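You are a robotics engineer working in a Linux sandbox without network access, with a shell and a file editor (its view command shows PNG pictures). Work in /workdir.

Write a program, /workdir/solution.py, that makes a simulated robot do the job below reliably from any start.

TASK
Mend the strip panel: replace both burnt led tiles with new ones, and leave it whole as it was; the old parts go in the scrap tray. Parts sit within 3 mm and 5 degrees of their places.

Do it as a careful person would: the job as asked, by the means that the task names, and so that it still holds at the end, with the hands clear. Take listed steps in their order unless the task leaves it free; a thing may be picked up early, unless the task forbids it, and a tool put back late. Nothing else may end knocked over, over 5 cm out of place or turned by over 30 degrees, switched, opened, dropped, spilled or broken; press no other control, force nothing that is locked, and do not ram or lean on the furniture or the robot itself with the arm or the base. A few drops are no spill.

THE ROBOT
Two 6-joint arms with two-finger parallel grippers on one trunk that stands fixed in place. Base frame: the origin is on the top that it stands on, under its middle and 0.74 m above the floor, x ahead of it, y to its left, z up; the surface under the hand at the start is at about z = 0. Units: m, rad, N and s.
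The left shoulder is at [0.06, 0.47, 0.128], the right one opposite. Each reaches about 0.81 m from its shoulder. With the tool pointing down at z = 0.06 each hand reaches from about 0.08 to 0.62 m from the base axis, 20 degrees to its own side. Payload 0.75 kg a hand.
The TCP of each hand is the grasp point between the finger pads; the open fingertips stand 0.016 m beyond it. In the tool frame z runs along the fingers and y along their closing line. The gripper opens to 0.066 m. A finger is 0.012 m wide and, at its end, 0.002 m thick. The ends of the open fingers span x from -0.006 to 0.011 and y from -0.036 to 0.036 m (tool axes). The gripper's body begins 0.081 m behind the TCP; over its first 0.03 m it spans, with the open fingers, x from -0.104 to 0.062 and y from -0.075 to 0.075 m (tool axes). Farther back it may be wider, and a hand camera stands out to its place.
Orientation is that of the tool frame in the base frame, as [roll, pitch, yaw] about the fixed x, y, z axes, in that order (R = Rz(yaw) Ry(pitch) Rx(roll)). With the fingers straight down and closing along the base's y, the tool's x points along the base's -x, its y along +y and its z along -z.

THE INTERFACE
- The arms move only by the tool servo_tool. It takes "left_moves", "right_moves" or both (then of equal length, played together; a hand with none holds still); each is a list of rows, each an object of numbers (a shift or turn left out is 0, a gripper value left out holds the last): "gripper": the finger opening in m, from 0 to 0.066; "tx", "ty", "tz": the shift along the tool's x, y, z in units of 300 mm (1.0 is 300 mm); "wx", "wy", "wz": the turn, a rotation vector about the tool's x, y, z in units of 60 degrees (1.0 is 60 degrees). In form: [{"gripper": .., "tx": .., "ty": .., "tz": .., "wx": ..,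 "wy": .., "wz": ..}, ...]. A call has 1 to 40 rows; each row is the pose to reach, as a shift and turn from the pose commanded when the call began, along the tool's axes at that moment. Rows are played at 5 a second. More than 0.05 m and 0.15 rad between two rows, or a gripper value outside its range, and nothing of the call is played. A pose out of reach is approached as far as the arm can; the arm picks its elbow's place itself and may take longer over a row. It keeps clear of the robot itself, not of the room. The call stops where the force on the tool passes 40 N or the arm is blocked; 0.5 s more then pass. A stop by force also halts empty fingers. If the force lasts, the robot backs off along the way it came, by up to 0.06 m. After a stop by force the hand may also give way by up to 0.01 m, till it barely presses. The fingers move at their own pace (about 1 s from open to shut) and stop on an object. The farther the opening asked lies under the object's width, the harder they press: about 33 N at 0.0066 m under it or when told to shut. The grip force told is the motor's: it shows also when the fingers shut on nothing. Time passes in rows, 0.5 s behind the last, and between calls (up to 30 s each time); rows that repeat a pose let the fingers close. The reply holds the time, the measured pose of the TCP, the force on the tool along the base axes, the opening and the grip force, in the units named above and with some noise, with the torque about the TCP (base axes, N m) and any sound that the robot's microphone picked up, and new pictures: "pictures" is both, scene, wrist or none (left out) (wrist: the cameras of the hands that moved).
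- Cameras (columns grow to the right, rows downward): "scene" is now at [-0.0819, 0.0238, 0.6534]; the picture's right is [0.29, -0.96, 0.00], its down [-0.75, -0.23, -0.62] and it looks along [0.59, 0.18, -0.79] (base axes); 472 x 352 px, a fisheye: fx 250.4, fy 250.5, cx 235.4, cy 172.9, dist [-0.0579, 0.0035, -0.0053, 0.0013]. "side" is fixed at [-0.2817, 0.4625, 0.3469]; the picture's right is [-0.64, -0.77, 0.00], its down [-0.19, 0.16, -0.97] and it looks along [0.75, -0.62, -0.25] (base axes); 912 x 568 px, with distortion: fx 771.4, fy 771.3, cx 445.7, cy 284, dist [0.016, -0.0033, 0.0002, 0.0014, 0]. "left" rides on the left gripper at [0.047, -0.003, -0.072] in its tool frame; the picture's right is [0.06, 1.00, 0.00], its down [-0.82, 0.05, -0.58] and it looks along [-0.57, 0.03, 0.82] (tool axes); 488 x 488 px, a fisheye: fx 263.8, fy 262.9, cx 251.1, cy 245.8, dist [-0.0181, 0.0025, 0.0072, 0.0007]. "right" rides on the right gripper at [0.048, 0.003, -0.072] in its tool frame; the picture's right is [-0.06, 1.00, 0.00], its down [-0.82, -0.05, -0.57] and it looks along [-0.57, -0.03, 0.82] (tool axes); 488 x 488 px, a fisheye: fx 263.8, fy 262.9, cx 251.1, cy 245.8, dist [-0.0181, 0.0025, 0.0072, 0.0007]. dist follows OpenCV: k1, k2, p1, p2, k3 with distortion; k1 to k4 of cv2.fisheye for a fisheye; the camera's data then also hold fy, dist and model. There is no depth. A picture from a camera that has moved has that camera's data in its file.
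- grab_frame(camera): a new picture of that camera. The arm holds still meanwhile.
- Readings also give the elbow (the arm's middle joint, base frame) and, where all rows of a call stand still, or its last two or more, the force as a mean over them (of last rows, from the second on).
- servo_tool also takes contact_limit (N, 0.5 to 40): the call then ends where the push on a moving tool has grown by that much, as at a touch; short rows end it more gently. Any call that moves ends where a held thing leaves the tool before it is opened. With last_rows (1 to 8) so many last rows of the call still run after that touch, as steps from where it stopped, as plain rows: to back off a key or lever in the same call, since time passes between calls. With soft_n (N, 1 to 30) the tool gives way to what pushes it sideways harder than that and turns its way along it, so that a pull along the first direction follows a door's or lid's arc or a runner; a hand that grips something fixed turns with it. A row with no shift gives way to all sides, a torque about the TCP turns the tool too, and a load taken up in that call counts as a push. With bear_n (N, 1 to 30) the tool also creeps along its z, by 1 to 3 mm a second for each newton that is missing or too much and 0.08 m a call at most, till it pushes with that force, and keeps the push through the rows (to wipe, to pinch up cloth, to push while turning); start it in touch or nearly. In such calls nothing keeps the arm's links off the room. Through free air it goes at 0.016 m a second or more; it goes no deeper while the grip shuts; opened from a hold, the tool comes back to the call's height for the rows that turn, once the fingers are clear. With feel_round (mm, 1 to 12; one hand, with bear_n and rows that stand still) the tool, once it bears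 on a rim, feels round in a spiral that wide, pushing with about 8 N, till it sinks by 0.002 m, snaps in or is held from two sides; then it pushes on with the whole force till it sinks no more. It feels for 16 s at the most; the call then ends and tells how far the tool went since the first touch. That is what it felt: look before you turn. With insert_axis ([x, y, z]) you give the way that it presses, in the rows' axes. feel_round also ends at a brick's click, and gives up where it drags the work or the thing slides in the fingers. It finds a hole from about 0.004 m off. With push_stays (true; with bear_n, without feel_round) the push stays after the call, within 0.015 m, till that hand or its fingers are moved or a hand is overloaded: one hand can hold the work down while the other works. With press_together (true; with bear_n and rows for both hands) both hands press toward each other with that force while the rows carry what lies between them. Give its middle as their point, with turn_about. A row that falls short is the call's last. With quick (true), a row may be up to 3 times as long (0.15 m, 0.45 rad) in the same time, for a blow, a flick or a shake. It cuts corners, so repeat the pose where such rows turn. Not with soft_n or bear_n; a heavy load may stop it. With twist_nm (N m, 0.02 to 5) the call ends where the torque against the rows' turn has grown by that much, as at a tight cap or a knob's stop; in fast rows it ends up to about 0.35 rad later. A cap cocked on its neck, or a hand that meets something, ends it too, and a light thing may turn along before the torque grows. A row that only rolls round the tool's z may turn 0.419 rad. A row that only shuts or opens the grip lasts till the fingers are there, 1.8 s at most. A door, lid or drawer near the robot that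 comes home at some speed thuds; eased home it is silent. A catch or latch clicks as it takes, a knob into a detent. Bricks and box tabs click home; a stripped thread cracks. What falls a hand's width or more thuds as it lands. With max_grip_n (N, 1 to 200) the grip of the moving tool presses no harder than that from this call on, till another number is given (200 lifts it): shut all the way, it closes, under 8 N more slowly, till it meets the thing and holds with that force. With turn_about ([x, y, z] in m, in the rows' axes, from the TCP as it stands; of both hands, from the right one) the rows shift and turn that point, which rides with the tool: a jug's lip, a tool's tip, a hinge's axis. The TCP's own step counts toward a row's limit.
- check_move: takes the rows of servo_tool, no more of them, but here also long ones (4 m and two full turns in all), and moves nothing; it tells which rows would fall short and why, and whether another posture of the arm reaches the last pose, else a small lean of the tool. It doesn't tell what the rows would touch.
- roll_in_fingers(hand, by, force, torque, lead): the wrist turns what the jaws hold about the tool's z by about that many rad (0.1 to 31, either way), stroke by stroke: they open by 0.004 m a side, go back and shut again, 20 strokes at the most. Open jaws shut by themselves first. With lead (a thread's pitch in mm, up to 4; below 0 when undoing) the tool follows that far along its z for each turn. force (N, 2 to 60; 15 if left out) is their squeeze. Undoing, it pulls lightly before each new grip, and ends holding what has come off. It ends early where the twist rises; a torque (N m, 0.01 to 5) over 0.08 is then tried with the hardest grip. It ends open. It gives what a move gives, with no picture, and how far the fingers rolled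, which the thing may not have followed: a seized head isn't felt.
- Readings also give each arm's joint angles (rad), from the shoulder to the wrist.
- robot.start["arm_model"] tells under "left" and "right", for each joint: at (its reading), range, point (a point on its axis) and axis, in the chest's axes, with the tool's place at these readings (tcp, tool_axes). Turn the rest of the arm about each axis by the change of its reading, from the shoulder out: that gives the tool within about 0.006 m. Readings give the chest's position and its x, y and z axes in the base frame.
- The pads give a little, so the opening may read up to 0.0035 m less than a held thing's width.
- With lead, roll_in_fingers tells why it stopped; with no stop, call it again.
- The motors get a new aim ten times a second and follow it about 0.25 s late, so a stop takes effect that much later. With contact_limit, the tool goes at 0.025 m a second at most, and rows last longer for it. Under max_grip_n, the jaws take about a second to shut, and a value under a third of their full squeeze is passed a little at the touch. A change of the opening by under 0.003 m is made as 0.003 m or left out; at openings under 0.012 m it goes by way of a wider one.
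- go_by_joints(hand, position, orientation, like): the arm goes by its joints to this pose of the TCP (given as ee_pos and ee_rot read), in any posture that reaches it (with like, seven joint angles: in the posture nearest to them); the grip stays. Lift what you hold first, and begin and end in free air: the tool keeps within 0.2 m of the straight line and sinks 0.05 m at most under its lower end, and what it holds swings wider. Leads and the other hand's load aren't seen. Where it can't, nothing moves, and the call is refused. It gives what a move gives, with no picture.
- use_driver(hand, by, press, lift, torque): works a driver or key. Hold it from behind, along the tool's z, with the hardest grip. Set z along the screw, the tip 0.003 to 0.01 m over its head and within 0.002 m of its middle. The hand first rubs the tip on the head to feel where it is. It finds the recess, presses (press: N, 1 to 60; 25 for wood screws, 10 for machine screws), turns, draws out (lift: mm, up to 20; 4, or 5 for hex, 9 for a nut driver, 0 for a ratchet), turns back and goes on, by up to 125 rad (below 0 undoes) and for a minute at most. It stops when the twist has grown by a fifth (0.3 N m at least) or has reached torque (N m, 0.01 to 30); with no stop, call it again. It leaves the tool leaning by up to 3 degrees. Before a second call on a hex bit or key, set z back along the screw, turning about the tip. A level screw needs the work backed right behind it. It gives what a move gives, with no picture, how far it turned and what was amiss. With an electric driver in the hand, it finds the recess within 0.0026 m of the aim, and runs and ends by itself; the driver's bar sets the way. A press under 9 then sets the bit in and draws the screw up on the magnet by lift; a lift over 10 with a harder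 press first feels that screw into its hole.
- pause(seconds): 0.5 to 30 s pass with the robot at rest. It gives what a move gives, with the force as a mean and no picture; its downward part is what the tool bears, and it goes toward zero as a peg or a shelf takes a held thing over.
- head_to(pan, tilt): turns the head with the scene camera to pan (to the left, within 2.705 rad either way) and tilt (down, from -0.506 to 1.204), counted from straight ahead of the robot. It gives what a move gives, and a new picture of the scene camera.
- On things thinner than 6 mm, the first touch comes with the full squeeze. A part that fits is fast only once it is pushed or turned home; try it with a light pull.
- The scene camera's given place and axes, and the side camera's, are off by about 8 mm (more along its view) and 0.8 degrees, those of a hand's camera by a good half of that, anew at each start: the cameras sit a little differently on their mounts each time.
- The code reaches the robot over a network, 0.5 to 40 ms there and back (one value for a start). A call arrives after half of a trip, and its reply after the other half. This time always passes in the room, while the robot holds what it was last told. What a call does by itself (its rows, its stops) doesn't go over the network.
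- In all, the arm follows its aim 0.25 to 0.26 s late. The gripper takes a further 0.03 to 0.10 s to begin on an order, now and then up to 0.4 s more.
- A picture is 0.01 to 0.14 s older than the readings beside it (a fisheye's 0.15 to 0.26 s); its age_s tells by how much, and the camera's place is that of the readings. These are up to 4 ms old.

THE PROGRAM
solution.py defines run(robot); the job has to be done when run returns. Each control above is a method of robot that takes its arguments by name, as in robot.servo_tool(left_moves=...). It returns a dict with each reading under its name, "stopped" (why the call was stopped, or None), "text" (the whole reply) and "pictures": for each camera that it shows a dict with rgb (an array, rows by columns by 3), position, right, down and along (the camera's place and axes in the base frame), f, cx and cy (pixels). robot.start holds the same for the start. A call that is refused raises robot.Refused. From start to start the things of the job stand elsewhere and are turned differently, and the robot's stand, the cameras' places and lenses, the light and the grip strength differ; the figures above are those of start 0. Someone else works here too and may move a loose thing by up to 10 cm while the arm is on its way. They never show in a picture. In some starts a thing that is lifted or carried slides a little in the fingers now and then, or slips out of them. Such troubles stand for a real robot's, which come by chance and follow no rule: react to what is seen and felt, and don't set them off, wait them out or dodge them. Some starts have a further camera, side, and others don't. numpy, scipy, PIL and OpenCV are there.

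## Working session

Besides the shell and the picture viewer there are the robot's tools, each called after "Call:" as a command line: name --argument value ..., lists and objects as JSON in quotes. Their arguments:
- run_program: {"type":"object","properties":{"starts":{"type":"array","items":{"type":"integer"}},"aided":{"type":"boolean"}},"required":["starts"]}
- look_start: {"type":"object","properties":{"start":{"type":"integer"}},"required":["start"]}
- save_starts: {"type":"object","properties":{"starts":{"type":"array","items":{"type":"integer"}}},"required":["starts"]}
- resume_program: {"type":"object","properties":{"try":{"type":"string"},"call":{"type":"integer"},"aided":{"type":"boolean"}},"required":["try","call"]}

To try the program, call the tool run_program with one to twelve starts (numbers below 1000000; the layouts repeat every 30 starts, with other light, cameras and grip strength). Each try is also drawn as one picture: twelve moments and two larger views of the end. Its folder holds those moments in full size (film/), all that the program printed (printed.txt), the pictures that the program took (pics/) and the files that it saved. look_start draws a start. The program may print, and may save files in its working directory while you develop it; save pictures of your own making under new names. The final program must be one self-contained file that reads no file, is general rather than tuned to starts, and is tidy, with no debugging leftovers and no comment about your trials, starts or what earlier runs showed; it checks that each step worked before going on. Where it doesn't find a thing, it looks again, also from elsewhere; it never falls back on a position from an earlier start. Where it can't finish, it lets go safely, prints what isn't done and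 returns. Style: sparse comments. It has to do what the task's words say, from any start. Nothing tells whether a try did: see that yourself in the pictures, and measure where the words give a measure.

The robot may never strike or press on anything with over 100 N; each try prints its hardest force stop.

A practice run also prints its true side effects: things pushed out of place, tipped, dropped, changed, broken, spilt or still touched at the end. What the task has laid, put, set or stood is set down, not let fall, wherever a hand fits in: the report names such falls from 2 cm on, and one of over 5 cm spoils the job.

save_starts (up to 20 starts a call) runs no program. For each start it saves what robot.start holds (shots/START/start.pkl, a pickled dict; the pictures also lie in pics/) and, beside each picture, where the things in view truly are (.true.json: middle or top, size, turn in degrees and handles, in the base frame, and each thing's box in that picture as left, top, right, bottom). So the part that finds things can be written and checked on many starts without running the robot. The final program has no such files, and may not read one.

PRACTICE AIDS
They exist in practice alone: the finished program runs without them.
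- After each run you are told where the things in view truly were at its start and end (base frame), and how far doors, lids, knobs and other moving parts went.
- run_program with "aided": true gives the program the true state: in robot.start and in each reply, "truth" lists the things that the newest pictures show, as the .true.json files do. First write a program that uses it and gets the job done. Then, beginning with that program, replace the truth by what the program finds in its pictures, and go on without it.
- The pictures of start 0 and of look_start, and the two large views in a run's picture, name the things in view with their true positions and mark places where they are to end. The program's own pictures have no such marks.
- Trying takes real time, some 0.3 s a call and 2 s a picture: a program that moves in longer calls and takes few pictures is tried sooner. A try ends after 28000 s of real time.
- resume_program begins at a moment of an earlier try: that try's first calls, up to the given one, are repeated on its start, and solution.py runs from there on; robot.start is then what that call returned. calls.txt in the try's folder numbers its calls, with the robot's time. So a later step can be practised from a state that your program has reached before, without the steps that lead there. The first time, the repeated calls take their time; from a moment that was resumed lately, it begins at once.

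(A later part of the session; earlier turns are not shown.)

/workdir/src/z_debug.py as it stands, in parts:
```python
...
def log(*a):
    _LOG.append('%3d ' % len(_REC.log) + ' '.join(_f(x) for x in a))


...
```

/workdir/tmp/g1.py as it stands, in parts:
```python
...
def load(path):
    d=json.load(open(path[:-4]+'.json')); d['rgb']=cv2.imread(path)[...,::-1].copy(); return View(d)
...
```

```bash
cd /workdir; grep -v -e '  dn' -e settle -e press runs/011_start8/log.txt | cut -c1-140 | sed -n '/seize/,$p' | head -70; tail -12 runs/011_start0/log.txt | head -3; sed -n 10,18p runs/011_start0/log.txt; python3 - <<'EOF'
import pickle,numpy as np
lg=pickle.load(open('/workdir/runs/011_start8/log.pkl','rb'))
A=[];t0=0;P=[]
for n,k,d in lg[1:]:
    if n=='servo_tool': A.append((d['time_s']-t0,d['real'],len(next(iter(k.values())))))
    else: P.append(d['real'])
    t0=d.get('time_s',t0)
A=np.array(A); print(len(A),A.sum(0),np.polyfit(A[:,0],A[:,1],1),len(P),np.sum(P))
EOF
```

```text
 23 seize 0.043
 26    >> heard: pop
 28 pulled 4 [2.0 2.3 -4.5] [0.2 -0.9 7.5|-1.4 0.4 0.0]
 36 lower [0.3 -0.3 -0.1|-0.1 -0.0 0.0] 2.000 [0.5 -1.7 9.6]
 40 sight right [-0.3 0.0 2.0|-0.0 0.1 0.0] [51 64 64 64 53 31]
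 43 sight right [-0.2 0.1 -3.1|0.0 -0.0 0.0] [52 64 64 64 36 12]
 45 seize 0.036
 47    >> heard: pop
 50 pulled 4 [-0.7 0.2 -3.0] [-2.3 -4.0 8.6|-1.3 0.8 0.1]
 52 tray 0.622 [0.276 -0.334 0.026] 0.257
 61 lower [0.4 0.3 -1.1|0.0 -0.3 0.1] 1.100 [-0.8 -2.1 11.2]
 65 loose [0.713 0.348 0.19] [0.666 0.112 -0.025] [0.637 0.142 -0.183] [0.627 0.14 -0.115] [0.596 0.378 0.515] [0.503 0.295 0.502]
 65 plan 0.000 0.000 right True [0.0 -0.0 270.0]
 67 spy tile 52 [1.6 37.6 2.6|-0.6 -1.5 0.2]
 67 plan 0.006 0.006 right True [0.0 -0.0 270.0]
 69 spy tile 45 [-0.0 -39.1 3.3|2.6 -1.3 0.3]
 69 plan 1.731 1.244 right True [6.0 6.0 135.0]
 71 spy tile 64 [1.3 2.0 4.7|-0.2 0.8 10.6]
 71 plan 0.431 0.431 right True [0.0 -0.0 146.0]
 73 spy tile 64 [1.0 0.2 0.6|-0.4 0.6 -0.0]
 78 seize 0.036
 80 gauge 64 [-0.4 -0.1 1.8|0.3 0.4 -0.3]
 82 gauge 64 [0.0 0.0 -0.0|0.2 0.0 0.0]
 84 sight right [-0.1 -0.3 3.1|-0.1 -0.0 -0.0] [0 24 64 64 46 28]
 99    >> heard: snap
100   rest [-0.1 0.3 0.4|0.3 -0.1 0.1] [-0.1 2.1 -3.6]
103 sight right [0.0 0.3 4.7|0.1 0.0 -0.1] [64 64 64 64 41 21]
105 loose [0.864 0.14 -0.145]
105 plan 0.000 0.000 right True [0.0 -0.0 271.0]
107 spy mask 0.777 [4.2 -7.9 0.0|0.0 0.0 0.1]
107 plan 0.000 0.000 right True [0.0 -0.0 271.0]
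109 spy mask 0.806 [0.0 0.0 0.0|0.0 0.0 0.1]
118 seize 0.043
120 gauge 159 [0.3 2.0 -4.9|0.4 -0.1 -0.0]
123 sight right [0.2 -0.4 -4.8|0.0 0.0 -0.0] [0 0 0 0 45 59]
141    >> heard: snap
142   rest [-0.0 0.9 0.4|0.3 -0.0 0.1] [0.0 0.6 0.5]
145 sight right [0.1 0.2 4.2|-0.0 -0.0 0.0] [64 64 64 64 53 50]
145 spot 0.985 [0.14 0.01 0.018]
147 sight right [1.9 1.0 -3.3|0.1 -0.1 0.1] [0 0 53 64 53 64]
151 sight right [-0.3 0.6 -1.3|0.1 0.1 0.0] [0 0 19 64 53 64]
158 seize 0.043
162    >> heard: pop
162 pulled 3 [0.3 2.4 -17.4] [0.5 0.8 8.6|-0.4 0.1 -0.1]
170 lower [-0.2 0.1 0.5|0.1 -0.1 0.2] 0.900 [0.7 1.8 10.1]
174 sight right [0.3 -0.8 1.4|-0.2 -0.1 -0.1] [0 0 42 64 54 64]
178 sight right [-0.3 0.6 -2.4|-0.1 0.1 0.0] [0 0 10 64 54 64]
180 seize 0.036
182    >> heard: pop
186 pulled 5 [2.1 4.5 -3.9] [-3.5 -1.8 7.3|-1.1 0.5 0.3]
188 tray 0.621 [0.271 -0.336 0.026] 0.257
198 lower [-0.1 0.1 -2.0|0.0 -0.1 0.2] 1.500 [-3.8 -3.1 16.3]
202 loose [0.706 0.348 0.19] [0.656 0.14 -0.025] [0.609 0.137 0.04] [0.6 0.378 0.515] [0.506 0.295 0.502] [0.505 0.292 0.45]
202 plan 0.550 0.007 right True [0.0 -0.0 270.0]
204 spy tile 45 [-2.4 17.8 2.9|-0.3 -1.3 0.6]
204 plan 1.052 0.000 right True [8.0 -0.0 270.0]
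206 spy tile 40 [0.4 -23.0 3.1|0.0 -2.4 0.2]
206 spy tile 24 [2.8 13.2 0.9|1.6 1.4 1.4]
206 plan 1.182 0.000 left True [-6.0 -6.0 135.0]
209 spy tile 64 [12.2 9.4 0.9|-0.0 -0.5 3.9]
209 plan 1.182 0.000 left True [-5.0 -6.0 139.0]
211 spy tile 64 [-0.0 -0.1 -1.3|-0.1 -0.5 0.0]
215 seize 0.036
217 gauge 61 [0.3 0.7 2.2|-0.1 -0.3 -0.1]
219 gauge 64 [0.0 -0.0 -0.1|0.1 -0.1 0.0]
221 sight left [-0.9 0.2 0.2|-0.0 -0.1 0.0] [33 64 64 0 0 64]
253    >> heard: pop
269    >> stops so far: 1, the hardest at 40 N / stopped in row 2 (left hand): the force on the tool passed its limit at 40 N (the readings 
Traceback (most recent call last):
  File "solution.py", line 927, in run
    self.take_off_mask(m)
    ~~~~~~~~~~~~~~~~~~^^^
  File "solution.py", line 719, in take_off_mask
 15 marks [21.0 0.0 0.0 0.0 18.0 0.0]
Traceback (most recent call last):
  File "solution.py", line 927, in run
228 [288.2        630.70235014 762.        ] [1.50841854 0.85954441] 40 74.36546063423157
```

```bash
cd /workdir && python3 - <<'EOF'
import cv2,numpy as np,glob
def crop(f,x,y,r,s=6):
    a=cv2.imread(f)[max(0,y-r):y+r,max(0,x-r):x+r]; a=(255*(a/255.)**0.55).astype(np.uint8); return cv2.resize(a,(420,420),interpolation=cv2.INTER_CUBIC)
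d='runs/004_start0/pics/'
ims=[crop(d+'039_right.png',312,393,40),crop(d+'040_right.png',308,362,40),crop(d+'037_right.png',310,366,40),crop(d+'041_right.png',306,313,40)]
d='runs/007_start0/pics/'
ims+=[cv2.resize((255*(cv2.imread(d+n)[y0:y1,x0:x1]/255.)**0.55).astype(np.uint8),(420,420),interpolation=cv2.INTER_CUBIC) for n,(x0,y0,x1,y1) in (('044_right.png',(150,200,350,400)),('047_right.png',(240,40,440,240)),('042_side.png',(400,250,600,450)),('045_side.png',(400,220,600,420)))]
cv2.imwrite('tmp/m.png',np.vstack([np.hstack(ims[:4]),np.hstack(ims[4:])]))
EOF
```

```text
(no output)
```

View /workdir/tmp/m.png

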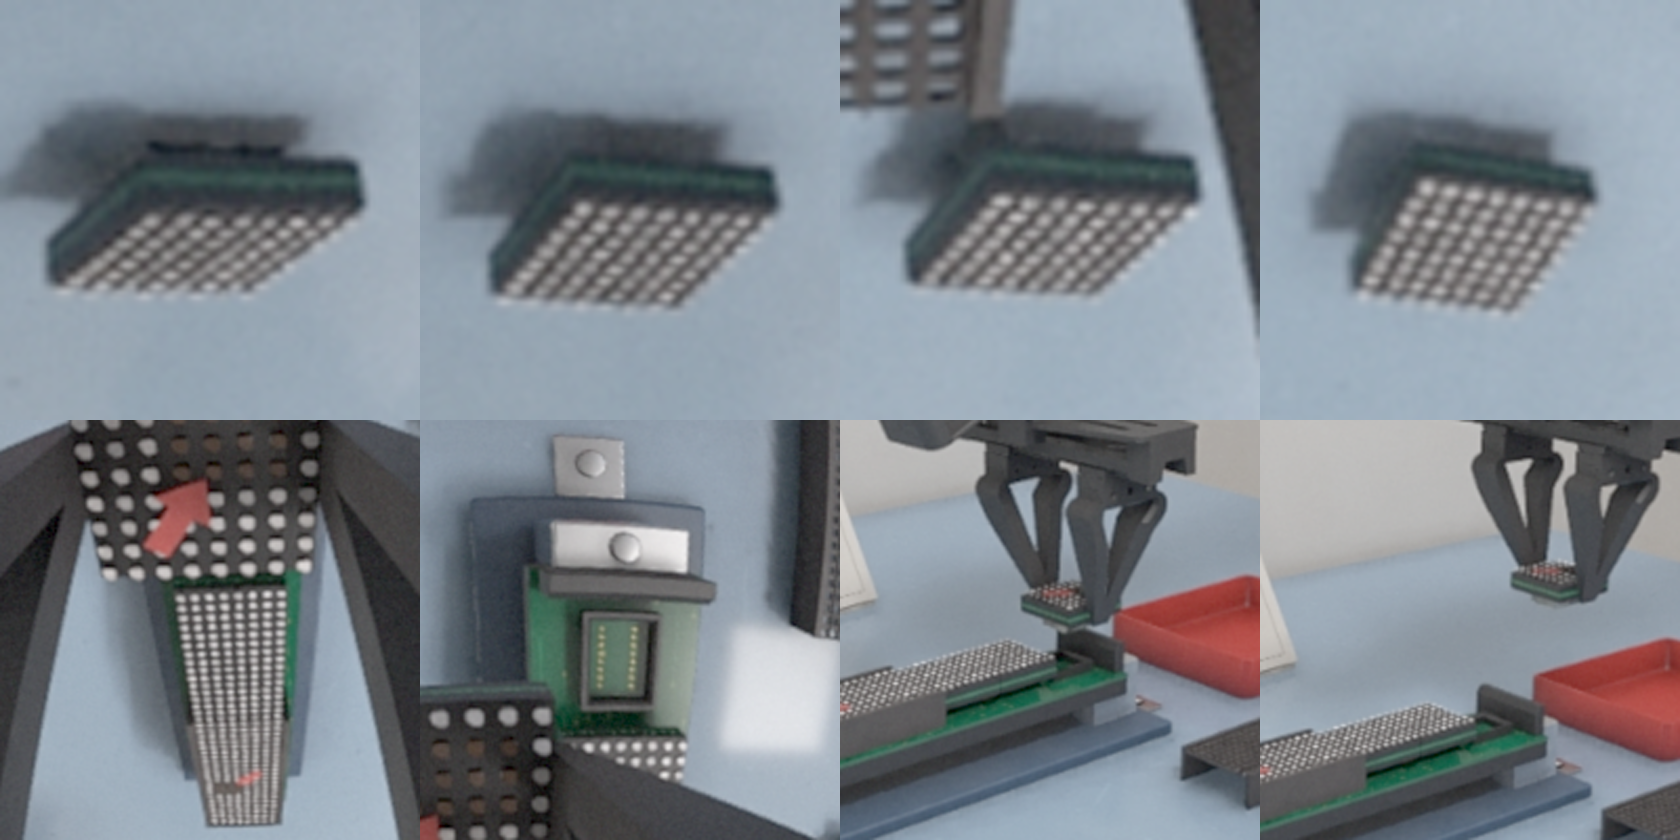

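```bash
cd /workdir && sed -n '/^221 /,/^245 /p' runs/011_start8/log.txt | cut -c1-90; sed -n '/^123 /,/^142 /p' runs/011_start8/log.txt | cut -c1-90; python3 - <<'EOF'
import pickle,numpy as np
lg=pickle.load(open('/workdir/runs/011_start8/log.pkl','rb'))
for i in range(186,201):
    n,k,d=lg[i]
    if n=='servo_tool': print(i,list(k),np.array(d['right_ee_pos'])*1e3,d['right_ft_force'],d['right_width'],d['time_s'])
EOF
ls runs/011_start8/film | head -20
```

```text
221 sight left [-0.9 0.2 0.2|-0.0 -0.1 0.0] [33 64 64 0 0 64]
224 settle 3 [-0.1 -0.4 2.4|-0.4 -0.3 0.0]
224   dn [0.1 0.4 19.6|0.4 0.3 -0.0] -2.400 [-1.1 2.2 -1.4]
225   dn [0.9 -1.7 19.7|-0.3 -0.0 0.2] -0.800 [0.4 -0.4 0.2]
226   dn [1.1 -2.3 18.8|-0.5 -0.1 0.2] 0.100 [0.8 -3.0 1.1]
227   dn [0.5 -0.9 16.1|-0.2 -0.0 0.2] -0.400 [0.6 -3.6 0.6]
228   dn [0.3 -0.4 15.8|-0.1 -0.0 0.1] 0.800 [0.9 -2.3 1.8]
229   dn [0.5 -0.9 15.1|-0.3 -0.1 0.1] 0.200 [1.1 -1.8 1.2]
230   dn [0.3 -0.3 12.2|-0.3 -0.1 0.1] 0.400 [0.4 -2.1 1.4]
231   dn [0.5 0.9 12.2|-0.0 -0.3 0.0] 0.500 [-0.3 -0.2 1.5]
232   dn [0.5 0.8 10.6|0.0 -0.1 0.0] 0.100 [-0.4 0.1 1.1]
233   dn [-0.5 0.4 8.2|0.1 0.2 -0.2] 0.000 [-1.2 0.9 1.0]
234   dn [0.2 -0.7 6.6|-0.1 -0.0 -0.1] 1.000 [-0.8 0.8 2.0]
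235   dn [0.4 -0.7 6.3|-0.1 -0.0 -0.1] 6.200 [-0.9 1.3 7.2]
236   dn [0.3 -0.6 6.3|-0.3 -0.1 -0.1] 6.800 [1.2 -1.8 7.8]
237   dn [0.3 -0.6 6.3|-0.4 -0.1 0.1] 5.700 [3.1 -3.5 6.7]
238   dn [0.2 -0.3 6.3|-0.2 -0.2 0.1] 3.700 [0.9 -3.0 4.7]
239   dn [0.2 -0.1 6.2|-0.2 -0.2 0.1] 5.400 [3.0 -7.3 6.4]
240   dn [-0.4 0.9 6.2|-0.2 -0.2 0.1] 5.700 [0.9 -7.1 6.7]
241   dn [-0.8 0.8 6.2|-0.1 0.0 0.0] -1.100 [1.5 -2.9 -0.1]
242   dn [-0.8 0.8 6.2|-0.0 0.2 0.0] 1.300 [0.6 0.4 2.3]
243   dn [-0.9 0.8 6.2|0.0 0.2 0.0] 7.200 [-0.4 1.3 8.2]
244   dn [-0.9 0.7 6.3|0.0 0.2 0.0] 6.600 [-2.1 4.7 7.6]
245   dn [-0.9 0.6 6.3|0.3 0.3 -0.0] 5.400 [-3.1 5.5 6.4]
123 sight right [0.2 -0.4 -4.8|0.0 0.0 -0.0] [0 0 0 0 45 59]
126 settle 3 [-0.3 0.0 2.8|0.0 -0.2 -0.0]
126   dn [0.3 -0.0 19.2|-0.0 0.2 0.0] -0.300 [0.5 1.6 0.8]
127   dn [0.1 -1.0 18.0|-0.0 0.2 0.0] -1.200 [0.9 2.0 -0.1]
128   dn [0.5 -0.3 17.5|0.1 0.1 -0.1] -1.100 [0.6 1.9 0.0]
129   dn [0.5 -0.2 17.0|0.2 0.0 0.0] 0.000 [0.0 1.2 1.1]
130   dn [0.9 -0.6 14.7|0.0 -0.1 -0.1] -0.100 [-1.6 -2.0 1.0]
131   dn [0.9 -0.6 14.6|-0.1 -0.1 -0.1] 1.600 [-0.9 -0.4 2.7]
132   dn [0.4 0.1 12.5|0.0 -0.2 -0.0] 0.100 [0.2 0.3 1.2]
133   dn [0.4 0.3 9.7|0.0 -0.2 -0.0] 0.500 [-0.3 0.9 1.6]
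134   dn [0.4 0.1 7.6|0.0 -0.2 0.0] 1.800 [0.1 0.1 2.9]
135   dn [-0.2 0.3 5.5|-0.0 -0.0 0.1] 0.300 [-0.2 0.1 1.4]
136   dn [-0.3 0.2 3.8|0.1 0.0 0.1] 0.300 [0.2 -0.8 1.4]
137   press 6 [-0.1 0.3 1.6|0.0 0.1 0.2] [0.7 2.7 4.8]
138   press 10 [-0.1 0.4 1.4|0.2 0.0 0.1] [3.5 4.7 12.1]
139   press 14 [-0.1 0.3 1.3|0.2 -0.1 0.1] [0.6 4.5 14.7]
140   press 18 [-0.1 0.3 1.1|0.2 -0.0 0.2] [1.4 5.5 17.6]
141    >> heard: snap
141   press 22 [-0.2 0.7 0.5|0.5 -0.1 0.1] [4.9 12.1 18.0]
142   rest [-0.0 0.9 0.4|0.3 -0.0 0.1] [0.0 0.6 0.5]
186 ['right_moves'] [ 272.3 -324.1  109. ] [2.7, 2.2, 0.1] 0.0365 210.8
188 ['right_moves'] [ 274.  -359.3   69.3] [0.2, 1.1, 1.6] 0.0365 213.0
189 ['right_moves'] [ 274.4 -360.5   42.5] [0.3, 0.6, 1.5] 0.0365 213.9
190 ['right_moves'] [ 273.2 -361.1   38.1] [-0.9, 1.1, 0.9] 0.0365 214.8
191 ['right_moves'] [ 273.2 -361.3   35.2] [0.3, -0.5, 1.6] 0.0365 215.8
192 ['right_moves'] [ 272.4 -361.5   31.9] [0.2, -0.4, 1.1] 0.0365 216.7
193 ['right_moves'] [ 273.3 -361.4   29.5] [0.9, 0.4, 1.8] 0.0365 217.6
194 ['right_moves'] [ 273.6 -361.4   26.4] [0.6, 0.1, 1.9] 0.0365 218.6
195 ['right_moves'] [ 272.  -361.7   24.3] [-0.6, 0.1, 1.7] 0.0365 219.3
196 ['right_moves'] [ 272.2 -361.9   23.3] [-1.1, -1.2, 5.5] 0.0365 220.1
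197 ['right_moves'] [ 272.4 -361.8   23.1] [-3.8, -3.1, 16.3] 0.0365 220.8
198 ['right_moves'] [ 275.5 -360.7   23.3] [0.4, -2.8, 12.0] 0.0524 222.1
199 ['right_moves'] [ 267.5 -363.2   53.4] [0.1, 0.4, -2.8] 0.0526 223.2
200 ['right_moves'] [ 268.3 -463.7  248.4] [-1.2, 1.0, -2.9] 0.0526 227.8
00_0s.png
01_20s.png
02_36s.png
03_58s.png
04_78s.png
05_98s.png
06_119s.png
07_145s.png
08_171s.png
09_213s.png
10_243s.png
11_293s.png
```

```bash
cd /workdir; cat build.sh; cat src/a_geom.py src/b_vision.py
```

```text
#!/bin/bash
cd /workdir
if [ "$1" = final ]; then cat src/a_geom.py src/b_vision.py src/c_arm.py src/d_job.py | grep -v '#D$' > solution.py
else cat src/a_geom.py src/b_vision.py src/c_arm.py src/d_job.py src/z_debug.py > solution.py; fi
python3 -m py_compile solution.py && wc -l solution.py
"""Mends the strip panel: mask off, burnt tile into the scrap tray, new tile in, mask on."""
import cv2
import numpy as np
from scipy.ndimage import distance_transform_edt, map_coordinates
from scipy.optimize import least_squares
from scipy.signal import correlate2d
from scipy.spatial import cKDTree
from scipy.spatial.transform import Rotation

MM = 0.001
UP = np.array([0.0, 0.0, 1.0])

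# A part's frame lies in the middle of its LED plane, x across the panel and y along it.
PITCH = 4.8 * MM
SLOTS = 6
PANEL_Z = 54 * MM
LOOSE_Z = 18 * MM
HOLES_Z = -1.4 * MM
TILE = np.array([38, 38]) * MM
MASK = np.array([45, 115]) * MM
TRAY = np.array([110, 130]) * MM
PANEL = np.array([95, 283]) * MM
TRAY_RIM, TRAY_FLOOR = 26 * MM, 4 * MM

OPEN = 66 * MM
CARRY_Z = 0.105
STIFFNESS = np.array([250, 270, 170, 70, 70, 40])


class Setback(Exception):
    """A step went wrong and may be tried again."""


def pose(R=None, p=(0, 0, 0)):
    T = np.eye(4)
    if R is not None:
        T[:3, :3] = R
    T[:3, 3] = p
    return T


def turn(v):
    return Rotation.from_rotvec(v).as_matrix()


def inv(T):
    return pose(T[:3, :3].T, -T[:3, :3].T @ T[:3, 3])


def apply(T, P):
    return np.asarray(P) @ T[:3, :3].T + T[:3, 3]


def gap(A, B):
    """The shift and turn, along the outer axes, that take pose B to pose A."""
    return np.r_[A[:3, 3] - B[:3, 3], Rotation.from_matrix(A[:3, :3] @ B[:3, :3].T).as_rotvec()]


def shift(T, e):
    return pose(turn(e[3:]) @ T[:3, :3], T[:3, 3] + e[:3])


def raised(T, h):
    return pose(T[:3, :3], T[:3, 3] + h * UP)


def level(x, y, z, yaw=0.0):
    return pose(turn(yaw * UP), (x, y, z))


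def down(x, y, z, yaw, lean=0.0):
    return pose(turn(yaw * UP) @ np.diag([1.0, -1, -1]) @ turn([0, lean, 0]), (x, y, z))


def heading(T):
    return np.arctan2(T[1, 0], T[0, 0])


def wrap(angle, period=2 * np.pi):
    return (angle + period / 2) % period - period / 2


def apart(A, B):
    return np.linalg.norm(A[:2, 3] - B[:2, 3])


class View:
    """A fisheye picture with its camera's pose T."""

    def __init__(self, pic):
        self.rgb = np.asarray(pic["rgb"])
        u, _, vt = np.linalg.svd(np.c_[pic["right"], pic["down"], pic["along"]])
        self.T = pose(u @ vt, pic["position"])
        self.f = np.array([pic["f"], pic.get("fy", pic["f"])])
        self.c = np.array([pic["cx"], pic["cy"]])
        self.k = np.asarray(pic.get("dist", np.zeros(4)), float)

    def project(self, P):
        r = np.maximum(np.hypot(P[..., 0], P[..., 1]), 1e-9)
        t = np.minimum(np.arctan2(r, P[..., 2]), 1.5)
        return P[..., :2] * (t * np.polyval(np.r_[self.k[3::-1], 1], t * t) / r)[..., None] * self.f + self.c

    def pixels(self, T, P):
        return self.project(apply(inv(self.T) @ T, P))

    def flat(self, T, half, res):
        """The picture laid on the plane z = 0 of frame T, round its origin."""
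        x, y = np.meshgrid(np.arange(-half[0], half[0], res), np.arange(-half[1], half[1], res))
        px = self.pixels(T, np.dstack([x, y, 0 * x])).astype(np.float32)
        return cv2.remap(self.rgb, px[..., 0], px[..., 1], cv2.INTER_CUBIC).astype(np.float32)

    def covered(self, T, P, cover):
        """Which points P of frame T lie behind the part cover = (pose, size)."""
        if cover is None:
            return np.zeros(len(P), bool)
        X = inv(cover[0])
        eye, P = apply(X, self.T[:3, 3]), apply(X @ T, P)
        hits = [eye + (P - eye) * ((z - eye[2]) / (P[:, 2] - eye[2]))[:, None] for z in (0, -10 * MM)]
        return np.any([(abs(h[:, :2]) < cover[1] / 2 + 3 * MM).all(1) for h in hits], 0)


def find_dots(view, T, half, cover, res=0.6 * MM):
    grey = view.flat(T, half, res).min(2)
    wide = cv2.GaussianBlur(grey, (0, 0), 2.2 * MM / res)
    d = cv2.GaussianBlur(grey, (0, 0), 0.8 * MM / res) - wide
    top = (d >= cv2.dilate(d, np.ones((7, 7), np.uint8))) & (d > 0.05 * (wide + 25))
    top[[0, -1]] = top[:, [0, -1]] = False
    y, x = np.nonzero(top)
    dx, dy = (d[y, x + 1] - d[y, x - 1]) / 2, (d[y + 1, x] - d[y - 1, x]) / 2
    xx, yy = d[y, x + 1] + d[y, x - 1] - 2 * d[y, x], d[y + 1, x] + d[y - 1, x] - 2 * d[y, x]
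    xy = (d[y + 1, x + 1] + d[y - 1, x - 1] - d[y + 1, x - 1] - d[y - 1, x + 1]) / 4
    det = xx * yy - xy * xy
    rounded = det > 0.14 * (xx + yy) ** 2
    det = np.where(rounded, det, 1)
    x, y = x - np.clip((yy * dx - xy * dy) / det, -1, 1), y - np.clip((xx * dy - xy * dx) / det, -1, 1)
    P = np.c_[x * res - half[0], y * res - half[1], 0 * x][rounded]
    return P[~view.covered(T, P, cover)]


def lattices(P, least=12):
    """Groups dots into square lattices, largest first: (whole-number places, indices into P)."""
    if len(P) < least:
        return []
    tree = cKDTree(P)
    dist, near = tree.query(P, 5)
    used, found = np.zeros(len(P), bool), []
    for s in np.argsort(dist[:, 4] / dist[:, 1]):
        if used[s] or not 0.7 * PITCH < dist[s, 1] < 1.3 * PITCH or dist[s, 4] > 1.3 * dist[s, 1]:
            continue
        v = P[near[s, 1:]] - P[s]
        v = v[np.argsort((np.arctan2(v[:, 1], v[:, 0]) + np.pi / 4) % (2 * np.pi))]
        if np.linalg.norm(v[:2] + v[2:], axis=1).max() > 0.2 * PITCH:
            continue
        cells, mine, todo = {(0, 0): s}, {s}, [((0, 0), (v[:2] - v[2:]) / 2)]
        while todo:
            (i, j), basis = todo.pop(0)
            for axis, sign in ((0, 1), (0, -1), (1, 1), (1, -1)):
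                key = (i + sign * (axis == 0), j + sign * (axis == 1))
                if key in cells:
                    continue
                miss, n = tree.query(P[cells[i, j]] + sign * basis[axis])
                if miss < 0.2 * PITCH and n not in mine and not used[n]:
                    new = basis.copy()
                    new[axis] = 0.7 * basis[axis] + 0.3 * sign * (P[n] - P[cells[i, j]])
                    cells[key] = n
                    mine.add(n)
                    todo.append((key, new))
        cells = {(i, j): n for (i, j), n in cells.items()
                 if any({(i + a, j), (i, j + b), (i + a, j + b)} <= cells.keys() for a in (1, -1) for b in (1, -1))}
        if len(cells) >= least:
            ids = np.array(list(cells.values()))
            used[ids] = True
            found.append((np.array(list(cells)), ids))
    return sorted(found, key=lambda f: -len(f[1]))


def sites(ij, shape):
    return np.c_[(ij - (np.array(shape) - 1) / 2) * PITCH, np.zeros(len(ij))]


def fit_pose(view, T, P, px):
    return shift(T, least_squares(lambda e: (view.pixels(shift(T, e), P) - px).ravel(), np.zeros(6),
                                  x_scale=[MM] * 3 + [0.02] * 3, loss="soft_l1", f_scale=0.3).x)


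def find_grids(view, prior, pattern, reach, cover=None):
    """Finds a pattern of dots within reach rows of the pose prior: yields its pose and the dots seen."""
    shape = np.array(pattern.shape) + 2 * reach
    half = (shape / 2 + 0.5) * PITCH
    P = find_dots(view, prior, half, cover)
    for ij, ids in lattices(P[:, :2])[:3]:
        a, b = (ij - ij.mean(0)) @ [1, 1j], (P[ids] - P[ids].mean(0)) @ [1, 1j, 0]
        T = prior @ level(*P[ids].mean(0), np.angle(np.vdot(a, b)))
        Q = sites(ij - ij.mean(0), (1, 1))
        T = fit_pose(view, T, Q, view.pixels(prior, P[ids]))
        corner = sites(np.zeros((1, 2)), shape)[0]
        middle = apply(inv(T), prior[:3, 3])
        middle = Q[0] - corner + np.round((middle - Q[0] + corner) / PITCH) * PITCH
        T = T @ level(middle[0], middle[1], 0)

        dots = find_dots(view, T, half, cover)
        ij = np.round((dots - corner)[:, :2] / PITCH).astype(int)
        on = (np.linalg.norm(dots - sites(ij, shape), axis=1) < 0.15 * PITCH) & ((ij >= 0) & (ij < shape)).all(1)
        dots, ij = dots[on], ij[on]
        found = np.zeros(shape, bool)
        found[tuple(ij.T)] = True
        score = correlate2d(found * 1.0, pattern, "valid")
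        score -= 0.1 * abs(np.indices(score.shape) - reach).sum(0)
        score[reach, reach] += 3
        first = np.array(np.unravel_index(score.argmax(), score.shape))
        seen = found[first[0]:, first[1]:][:8, :pattern.shape[1]] & pattern
        if seen.sum() >= 24:
            where = np.zeros((*shape, 3))
            where[tuple(ij.T)] = dots
            ij = np.argwhere(seen)
            px = view.pixels(T, where[tuple((ij + first).T)])
            yield fit_pose(view, T @ level(*(first - reach) * PITCH, 0), sites(ij, pattern.shape), px), seen


def find_mount(views, told):
    """Where a hand's camera truly sits, from the outline of the open fingers."""
    view = views[0]
    grey = cv2.GaussianBlur(np.max([v.rgb.max(2) for v in views], 0).astype(np.float32), (0, 0), 0.7)
    corners = np.array([[16.8, 53.3, -30], [7.1, 34.9, 16], [7.1, 33, 16], [-2.8, 33, 16], [-21.5, 37.8, -40]]) * MM
    edges = ((0, np.linspace(0.05, 0.9, 12)), (2, np.linspace(0.2, 0.8, 6)), (3, np.linspace(0.08, 0.98, 12)))
    P = np.array([corners[k] + t * (corners[k + 1] - corners[k]) for k, ts in edges for t in ts])
    D = np.array([corners[k + 1] - corners[k] for k, ts in edges for _ in ts])
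    side = np.repeat([1, -1], len(P))
    P, D = np.r_[P, P * [1, -1, 1]], np.r_[D, D * [1, -1, 1]]

    def at(px):
        return map_coordinates(grey, [px[..., 1], px[..., 0]], order=1, mode="nearest")

    def outline(e):
        X = inv(shift(told, e))
        px = view.project(apply(X, P))
        t = view.project(apply(X, P + 0.01 * D)) - px
        return px, np.c_[-t[:, 1], t[:, 0]] * (side / np.linalg.norm(t, axis=1))[:, None]

    normal = outline(np.zeros(6))[1]
    moves = np.stack(np.meshgrid(*[np.arange(-16, 17, 2) * MM] * 3), -1).reshape(-1, 3)
    px = view.project(apply(inv(told), P)[None] - (moves @ told[:3, :3])[:, None])
    score = np.clip(np.log((at(px + 5 * normal) + 15) / (at(px - 5 * normal) + 15)), 0, 0.7).mean(1)
    e = np.r_[moves[score.argmax()], 0, 0, 0]
    for reach in (8, 3, 3):
        px, normal = outline(e)
        steps = np.arange(-reach, reach + 0.1, 0.25)
        scan = px[:, None] + steps[None, :, None] * normal[:, None]
        rise = at(scan + normal[:, None]) - at(scan - normal[:, None])
        edge, ok = px + steps[rise.argmax(1), None] * normal, rise.max(1) > 8
        e = least_squares(lambda e: np.r_[((outline(e)[0] - edge) * normal).sum(1)[ok], e / np.repeat([0.01, 0.003], 3)],
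                          e, loss="cauchy", f_scale=0.6, x_scale=[MM] * 3 + [0.01] * 3).x
    return shift(told, e)


class TopView:
    """A picture laid on a level plane and sorted by colour against the table's."""

    def __init__(self, view, frame, half, res):
        self.frame, self.half, self.res = frame, np.array(half), res
        rgb = cv2.GaussianBlur(view.flat(frame, half, res), (0, 0), 1) + 4
        green = rgb[..., 1]
        table = np.median(rgb[green >= 0.6 * np.percentile(green[green >= min(12, green.max())], 75)], 0)
        shade = np.log(rgb / table)
        self.dark = shade[..., 2] < -0.55
        self.red = rgb[..., 0] > 1.7 * green + 4
        self.black = (shade[..., 2] < -1.2) & ~self.red
        self.thing = self.dark | (shade[..., 0] - shade[..., 2] > max(0.5 * np.log(table[2] / table[0]), 0.1))

    def cells(self, P):
        return (apply(inv(self.frame), P)[..., :2] + self.half) / self.res

    def sample(self, image, P):
        c = self.cells(P)
        return map_coordinates(image, [c[..., 1], c[..., 0]], order=1, mode="nearest")

    def patch(self, T, size):
        corners = self.cells(apply(T, np.array([[1, 1, 0], [1, -1, 0], [-1, -1, 0], [-1, 1, 0]]) * np.r_[size / 2, 0]))
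        return cv2.fillConvexPoly(np.zeros(self.dark.shape, np.uint8), np.round(corners).astype(np.int32), 1) > 0

    def boxes(self, yes, unsure, size, span, most=1):
        """The best places of a rectangle that is filled by yes and has none of it around: (score, pose)."""
        evidence = np.where(unsure, 0, np.where(yes, 1, -1)).astype(np.float32)
        n = int((np.hypot(*size) / 2 + 10 * MM) / self.res) + 1
        u, v = np.meshgrid(*[np.arange(-n, n + 1) * self.res] * 2)
        best, turned = np.full(evidence.shape, -9.0), np.zeros(evidence.shape)
        for yaw in np.arange(-span, span, 1.5 * self.res / max(size)):
            c, s = np.cos(yaw), np.sin(yaw)
            out = np.maximum(abs(u * c + v * s) - size[0] / 2, abs(v * c - u * s) - size[1] / 2)
            inside = np.clip(0.5 - out / self.res, 0, 1)
            ring = np.clip(0.5 - (out - 10 * MM) / self.res, 0, 1) - inside
            score = cv2.filter2D(evidence, -1, inside / inside.sum() - ring / ring.sum(), borderType=cv2.BORDER_CONSTANT)
            turned[score > best] = yaw
            best = np.maximum(best, score)
        found = []
        for _ in range(most):
            y, x = np.unravel_index(best.argmax(), best.shape)
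            T = self.frame @ level(x * self.res - self.half[0], y * self.res - self.half[1], 0, turned[y, x])
            found.append((best[y, x] / 2, T))
            best[self.patch(T, size + 25 * MM)] = -9
        return found


class Survey(TopView):
    """The work area as the head sees it."""

    def __init__(self, view, panel=None):
        super().__init__(view, level(0.3, 0, 12 * MM), (0.33, 0.56), 2.5 * MM)
        nothing = np.zeros_like(self.red)
        score, self.tray = self.boxes(self.red, nothing, TRAY + [12 * MM, 0], np.pi / 2)[0]
        if score < 0.4:
            self.tray = None
        if panel is None:
            score, panel = self.boxes(self.dark & ~self.red, self.thing & ~self.dark, PANEL, np.pi / 2)[0]
            panel = raised(panel, PANEL_Z - panel[2, 3]) if score > 0.55 else None
        self.panel = panel
        known = nothing if panel is None else self.patch(panel, PANEL + [8 * MM, 0])
        if self.tray is not None:
            known = known | self.patch(self.tray, TRAY + [24 * MM, 12 * MM])
        disc = cv2.getStructuringElement(cv2.MORPH_ELLIPSE, (31, 31))
        tall = cv2.morphologyEx((self.thing & ~known).astype(np.uint8), cv2.MORPH_CLOSE, np.ones((5, 5)))
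        tall = cv2.morphologyEx(tall, cv2.MORPH_OPEN, disc) > 0
        self.headroom = (distance_transform_edt(~tall) - distance_transform_edt(tall)) * self.res
        self.unsure = known | tall
        self.busy = cv2.morphologyEx(self.thing.astype(np.uint8), cv2.MORPH_OPEN, np.ones((3, 3))) > 0

    def loose(self, size):
        """Places where a part of this size may lie on the table."""
        span = np.pi / 4 if size[0] == size[1] else np.pi / 2
        found = self.boxes(self.thing, self.unsure, size + 5 * MM, span, 6)
        return [(score, raised(T, LOOSE_Z - T[2, 3])) for score, T in found if score > 0.45]

    def room(self, without=None):
        """The distance from each place to the nearest thing."""
        return distance_transform_edt(~self.busy if without is None else ~self.busy | self.patch(*without)) * self.res
```

```bash
cd /workdir; cat src/c_arm.py src/z_debug.py
```

```text
class Chain:
    """An arm's kinematics."""

    def __init__(self, model, chest):
        self.keep = [i for i, a in enumerate(model["axis"]) if np.linalg.norm(a) > 0.5]
        self.at = np.array(model["at"])[self.keep]
        self.points = np.array(model["point"])[self.keep] + chest
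        self.axes = np.array(model["axis"])[self.keep]
        self.axes /= np.linalg.norm(self.axes, axis=1)[:, None]
        u, _, vt = np.linalg.svd(np.array(model["tool_axes"]).T)
        self.tool = pose(u @ vt, np.array(model["tcp"]) + chest)
        self.shoulder, elbow, wrist = self.points[[1, 2, 4]]
        self.span = np.linalg.norm(elbow - self.shoulder) + np.linalg.norm(wrist - elbow)
        self.wrist = apply(inv(self.tool), wrist)

    def frames(self, q):
        """The tool's pose and its Jacobian."""
        T, axes, points = np.eye(4), [], []
        for R, a, p in zip(turn(self.axes * (q - self.at)[:, None]), self.axes, self.points):
            axes.append(T[:3, :3] @ a)
            points.append(apply(T, p))
            T = T @ pose(R, p - R @ p)
        T = T @ self.tool
        return T, np.r_[np.cross(axes, T[:3, 3] - points).T, np.transpose(axes)]

    def forward(self, q):
        return self.frames(q)[0]

    def coords(self, T):
        """Place, tilt and yaw of a pose; the yaw is unwound as the wrist's roll is."""
        axis = np.cross(-UP, T[:3, 2])
        tilt = axis / np.sinc(np.arccos(np.clip(-T[2, 2], -1, 1)) / np.pi)
        reach = apply(T, self.wrist) - self.shoulder
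        bearing = np.arctan2(reach[1], reach[0])
        roll = wrap(heading(turn(-tilt) @ T[:3, :3]) - bearing - np.pi)
        return np.r_[T[:3, 3], tilt[:2], bearing + np.pi + roll], bearing, roll

    def solve(self, goal, q=None):
        if q is None:
            (_, bearing, roll), (_, bearing0, roll0) = self.coords(goal), self.coords(self.tool)
            q = self.at + np.r_[(bearing - bearing0) * self.axes[0, 2], 0, 0, 0, 0, (roll - roll0) * np.sign(self.axes[5, 2])]
        for _ in range(40):
            T, J = self.frames(q)
            dq = np.linalg.solve(J.T @ J + 1e-4 * np.eye(6), J.T @ gap(goal, T))
            q = q + dq * min(1, 0.3 / (abs(dq).max() + 1e-12))
            if abs(dq).max() < 1e-6:
                break
        return q

    def line(self, A, B, step):
        a, b = self.coords(A)[0], self.coords(B)[0]
        n = int(max(np.linalg.norm((b - a)[:3]) / step, (np.linalg.norm((b - a)[3:5]) + abs(b - a)[5]) / 0.13)) + 1
        return [pose(turn(np.r_[c[3:5], 0]) @ down(0, 0, 0, c[5])[:3, :3], c[:3]) for c in np.linspace(a, b, n + 1)[1:]]


class Hand:
    """One arm. Goals are true poses; the offsets of its readings are learnt from sights of the panel."""

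    BODY = np.array([[x, y, -0.085] for x in (-0.104, -0.02, 0.062) for y in (-0.075, 0, 0.075)])
    FINGERS = np.array([[0, s * y, z] for s in (1, -1) for y, z in ((0.03, 0.016), (0.042, -0.01))])

    def __init__(self, robot, side):
        self.robot, self.side = robot, side
        self.chain = Chain(robot.start["arm_model"][side], np.array(robot.start["chest position"]))
        self.take(robot.start)
        self.aim = self.read
        self.mount = inv(self.read) @ View(robot.start["pictures"][side]).T
        self.bias, self.local, self.fixes = np.zeros(12), np.zeros(6), []
        self.size = self.held = None
        self.parked = False

    def take(self, reply):
        key = self.side + "_"
        self.text = reply.get("text", "")
        self.read = pose(Rotation.from_euler("xyz", reply[key + "ee_rot"]).as_matrix(), reply[key + "ee_pos"])
        self.q = self.chain.solve(self.read, np.array(reply[key + "joint angles"])[self.chain.keep])
        self.force = np.array(reply.get(key + "mean force", reply[key + "ft_force"]))
        self.width = reply[key + "width"]

    def model(self, q, bias):
        return shift(self.chain.forward(q + bias[:6]), np.r_[bias[6:9], 0, 0, 0])

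    def eye(self, bias):
        return shift(self.mount, np.r_[0, 0, 0, bias[9:]])

    def tcp(self):
        return shift(self.model(self.q, self.bias), self.local)

    def reading_for(self, goal):
        goal = shift(shift(goal, -self.local), np.r_[-self.bias[6:9], 0, 0, 0])
        return self.chain.forward(self.chain.solve(goal) - self.bias[:6])

    def learn(self, camera):
        """Takes in where the camera truly is just now."""
        self.fixes = [(q, T) for q, T in self.fixes if abs(q - self.q).max() > 0.05] + [(self.q, camera)]
        prior = np.r_[0.03, 0.015, 0.015, 0.06, 0.03, 0.04, 0.025, 0.025, 0.01, [0.005] * 3]

        def misses(b):
            each = [gap(T, self.model(q, b) @ self.eye(b)) / np.repeat([0.5 * MM, 0.003], 3) for q, T in self.fixes]
            return np.concatenate(each + [b / prior])

        self.bias = least_squares(misses, self.bias, x_scale=prior, loss="soft_l1", max_nfev=12).x
        self.anchor(camera)

    def anchor(self, camera):
        self.local = gap(camera @ inv(self.eye(self.bias)), self.model(self.q, self.bias))

    def look(self):
        view = View(self.robot.grab_frame(camera=self.side)["pictures"][self.side])
        view.T = self.tcp() @ self.eye(self.bias)
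        return view

    def cover(self):
        return None if self.held is None else (self.tcp() @ self.held, self.size)

    def strain(self, T, scene, room=None, offsets=np.zeros((1, 3))):
        """How awkward pose T is for this arm, at each of the offsets; infinite if out of reach."""
        P = T[:3, 3] + offsets
        reach = P + T[:3, :3] @ self.chain.wrist - self.chain.shoulder - self.bias[6:9]
        reach[:, 2] += max(0, CARRY_Z - T[2, 3])
        slack = self.chain.span - np.linalg.norm(reach, axis=1)
        roll = abs(wrap(self.chain.coords(T)[0][5] - np.arctan2(reach[:, 1], reach[:, 0]) - np.pi))
        cost = (np.maximum(0.1 - slack, 0) / 0.04) ** 2 + (np.maximum(roll - 2.2, 0) / 0.4) ** 2
        cost += (np.arccos(np.clip(-T[2, 2], -1, 1)) / 0.2) ** 2
        body = P[:, None] + self.BODY @ T[:3, :3].T
        clear = scene.sample(scene.headroom, body) + 0.25 * body[..., 2]
        cost += (np.maximum(0.035 - clear.min(1), 0) / 0.012) ** 2
        if room is not None:
            clear = scene.sample(room, P[:, None] + self.FINGERS @ T[:3, :3].T)
            cost += (np.maximum(0.014 - clear, 0) ** 2).sum(1) / 0.007 ** 2
        return np.where((slack < 0.015) | (np.hypot(*reach.T[:2]) < 0.18) | (roll > 2.8), np.inf, cost)

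    def play(self, aims, grip=None):
        """Plays the poses as rows; tells whether all of them ran."""
        self.parked = False
        for first in range(0, len(aims), 40):
            rows = []
            for T in aims[first:first + 40]:
                e = gap(inv(self.aim) @ T, np.eye(4)) / np.repeat([0.3, np.pi / 3], 3)
                rows.append(dict(zip(("tx", "ty", "tz", "wx", "wy", "wz"), map(float, e))))
                if grip is not None:
                    rows[-1]["gripper"] = float(grip)
            reply = self.robot.servo_tool(**{self.side + "_moves": rows})
            self.take(reply)
            self.aim = self.read if reply["stopped"] else T
            notes(self, reply)  #D
            if self.size is not None and self.width < self.size[0] - 6 * MM or "left the" in (reply["stopped"] or ""):
                self.size = self.held = None
                raise Setback("the part slipped out of the fingers")
            if reply["stopped"]:
                return False
        return True

    def move(self, *goals, grip=None):
        aims, step = [self.aim], 0.045 if self.size is None else 0.03
        for goal in goals:
            aims += self.chain.line(aims[-1], self.reading_for(goal), step)
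        if not self.play(aims[1:] + aims[-1:], grip):
            raise Setback("the arm was stopped on its way")

    def travel(self, goal, grip=None):
        """Goes up, along the lane in front of the trunk, and down."""
        ends = [raised(T, max(0, CARRY_Z - T[2, 3])) for T in (self.tcp(), goal)]
        lane = [pose(T[:3, :3], (np.clip(T[0, 3], 0.2, 0.33), *T[1:3, 3])) for T in ends]
        e = gap(*ends)
        near = np.linalg.norm(e[:2]) < 0.06 and np.linalg.norm(e[3:]) < 0.4
        self.move(ends[0], *([] if near else lane), ends[1], goal, grip=grip)

    def park(self):
        if not self.parked:
            self.travel(down(0.27, self.chain.shoulder[1], 0.25, np.pi))
            self.parked = True

    def nudge(self, e, step=0.01):
        aim = shift(self.aim, np.r_[e, np.zeros(6 - len(e))])
        return self.play(self.chain.line(self.aim, aim, step))

    def settle(self, goal, lateral=1.2 * MM, vertical=1.2 * MM, angle=0.012):
        """Corrects what the joints' friction leaves of the way."""
        for n in range(10):
            e = gap(goal, self.tcp())
            if np.hypot(*e[:2]) < lateral and abs(e[2]) < vertical and abs(e[3:]).max() < angle:
                break
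            if not self.nudge(e) or self.force[2] > 20:
                raise Setback("something is in the hand's way")
        log("settle", n, gap(goal, self.tcp()))  #D

    def grip(self, width):
        self.play([self.aim] * 3, grip=width)

    def seize(self, size, held):
        self.grip(0)
        log("seize", self.width)  #D
        if not -4.5 * MM < self.width - size[0] < 3 * MM:
            raise Setback("the fingers did not close on the part")
        self.size, self.held = size, held

    def release(self):
        width = min(self.width + 16 * MM, OPEN)
        self.size = self.held = None
        self.grip(width)
        self.nudge(0.04 * UP, 0.015)

    def lower(self, goal):
        """Goes down till the held part rests on something; gives the height above goal."""
        self.move(raised(goal, 12 * MM))
        free = self.force[2]
        for _ in range(25):
            e = gap(goal, self.tcp())
            if self.force[2] > free + 5 or e[2] > 6 * MM:
                break
            self.nudge(np.r_[0.4 * e[:2], -(3 if e[2] < -3 * MM else 2) * MM, 0.4 * e[3:]], 0.003)
        log("lower", gap(self.tcp(), goal), free, self.force)  #D
        return -e[2]

    def loaded(self, aim, push):
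        """The command that adds a straight downward push to aim."""
        J = self.chain.frames(self.q)[1]
        return self.chain.forward(self.chain.solve(aim, self.q) - push * J[2] / STIFFNESS)



def _f(x):
    if isinstance(x, np.ndarray) and x.shape == (6,) and x.dtype.kind == 'f' and abs(x[:3]).max() < 0.2 and np.any(x != np.round(x, 1)):
        return '[%.1f %.1f %.1f|%.1f %.1f %.1f]' % (*(x[:3] * 1e3), *np.degrees(x[3:]))
    if isinstance(x, np.ndarray):
        return str(np.round(x, 3).tolist()).replace(',', '')
    return '%.3f' % x if isinstance(x, float) else str(x)


_LOG = []
_REC = None


def log(*a):
    _LOG.append('%3d ' % len(_REC.log) + ' '.join(_f(x) for x in a))


def notes(hand, reply):
    t = [l for l in reply['text'].split('\n') if not l.startswith(('left_', 'right_', 'chest', 'head', 'time_s', 'right joints', 'left joints'))]
    if t:
        log('   >>', ' / '.join(t))


class Rec:
    def __init__(s, r):
        s._r = r; s.start = r.start; s.Refused = r.Refused; s.log = [('start', {}, r.start)]

    def __getattr__(s, n):
        f = getattr(s._r, n)

        def g(**k):
            import time; t = time.time(); d = f(**k); d['real'] = time.time() - t; s.log.append((n, k, d)); return d
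        return g


_run = run


def run(robot):
    global _REC
    import pickle, traceback, time
    _REC = Rec(robot)
    t = time.time()
    try:
        _run(_REC)
    except Exception:
        _LOG.append(traceback.format_exc()); print('CRASH', traceback.format_exc()[-300:])
    finally:
        open('log.txt', 'w').write('\n'.join(_LOG) + '\n')
        pickle.dump(_REC.log, open('log.pkl', 'wb'))
        print('setbacks:', [l[4:] for l in _LOG if 'SETBACK' in l], 'real %.0f s' % (time.time() - t))
```

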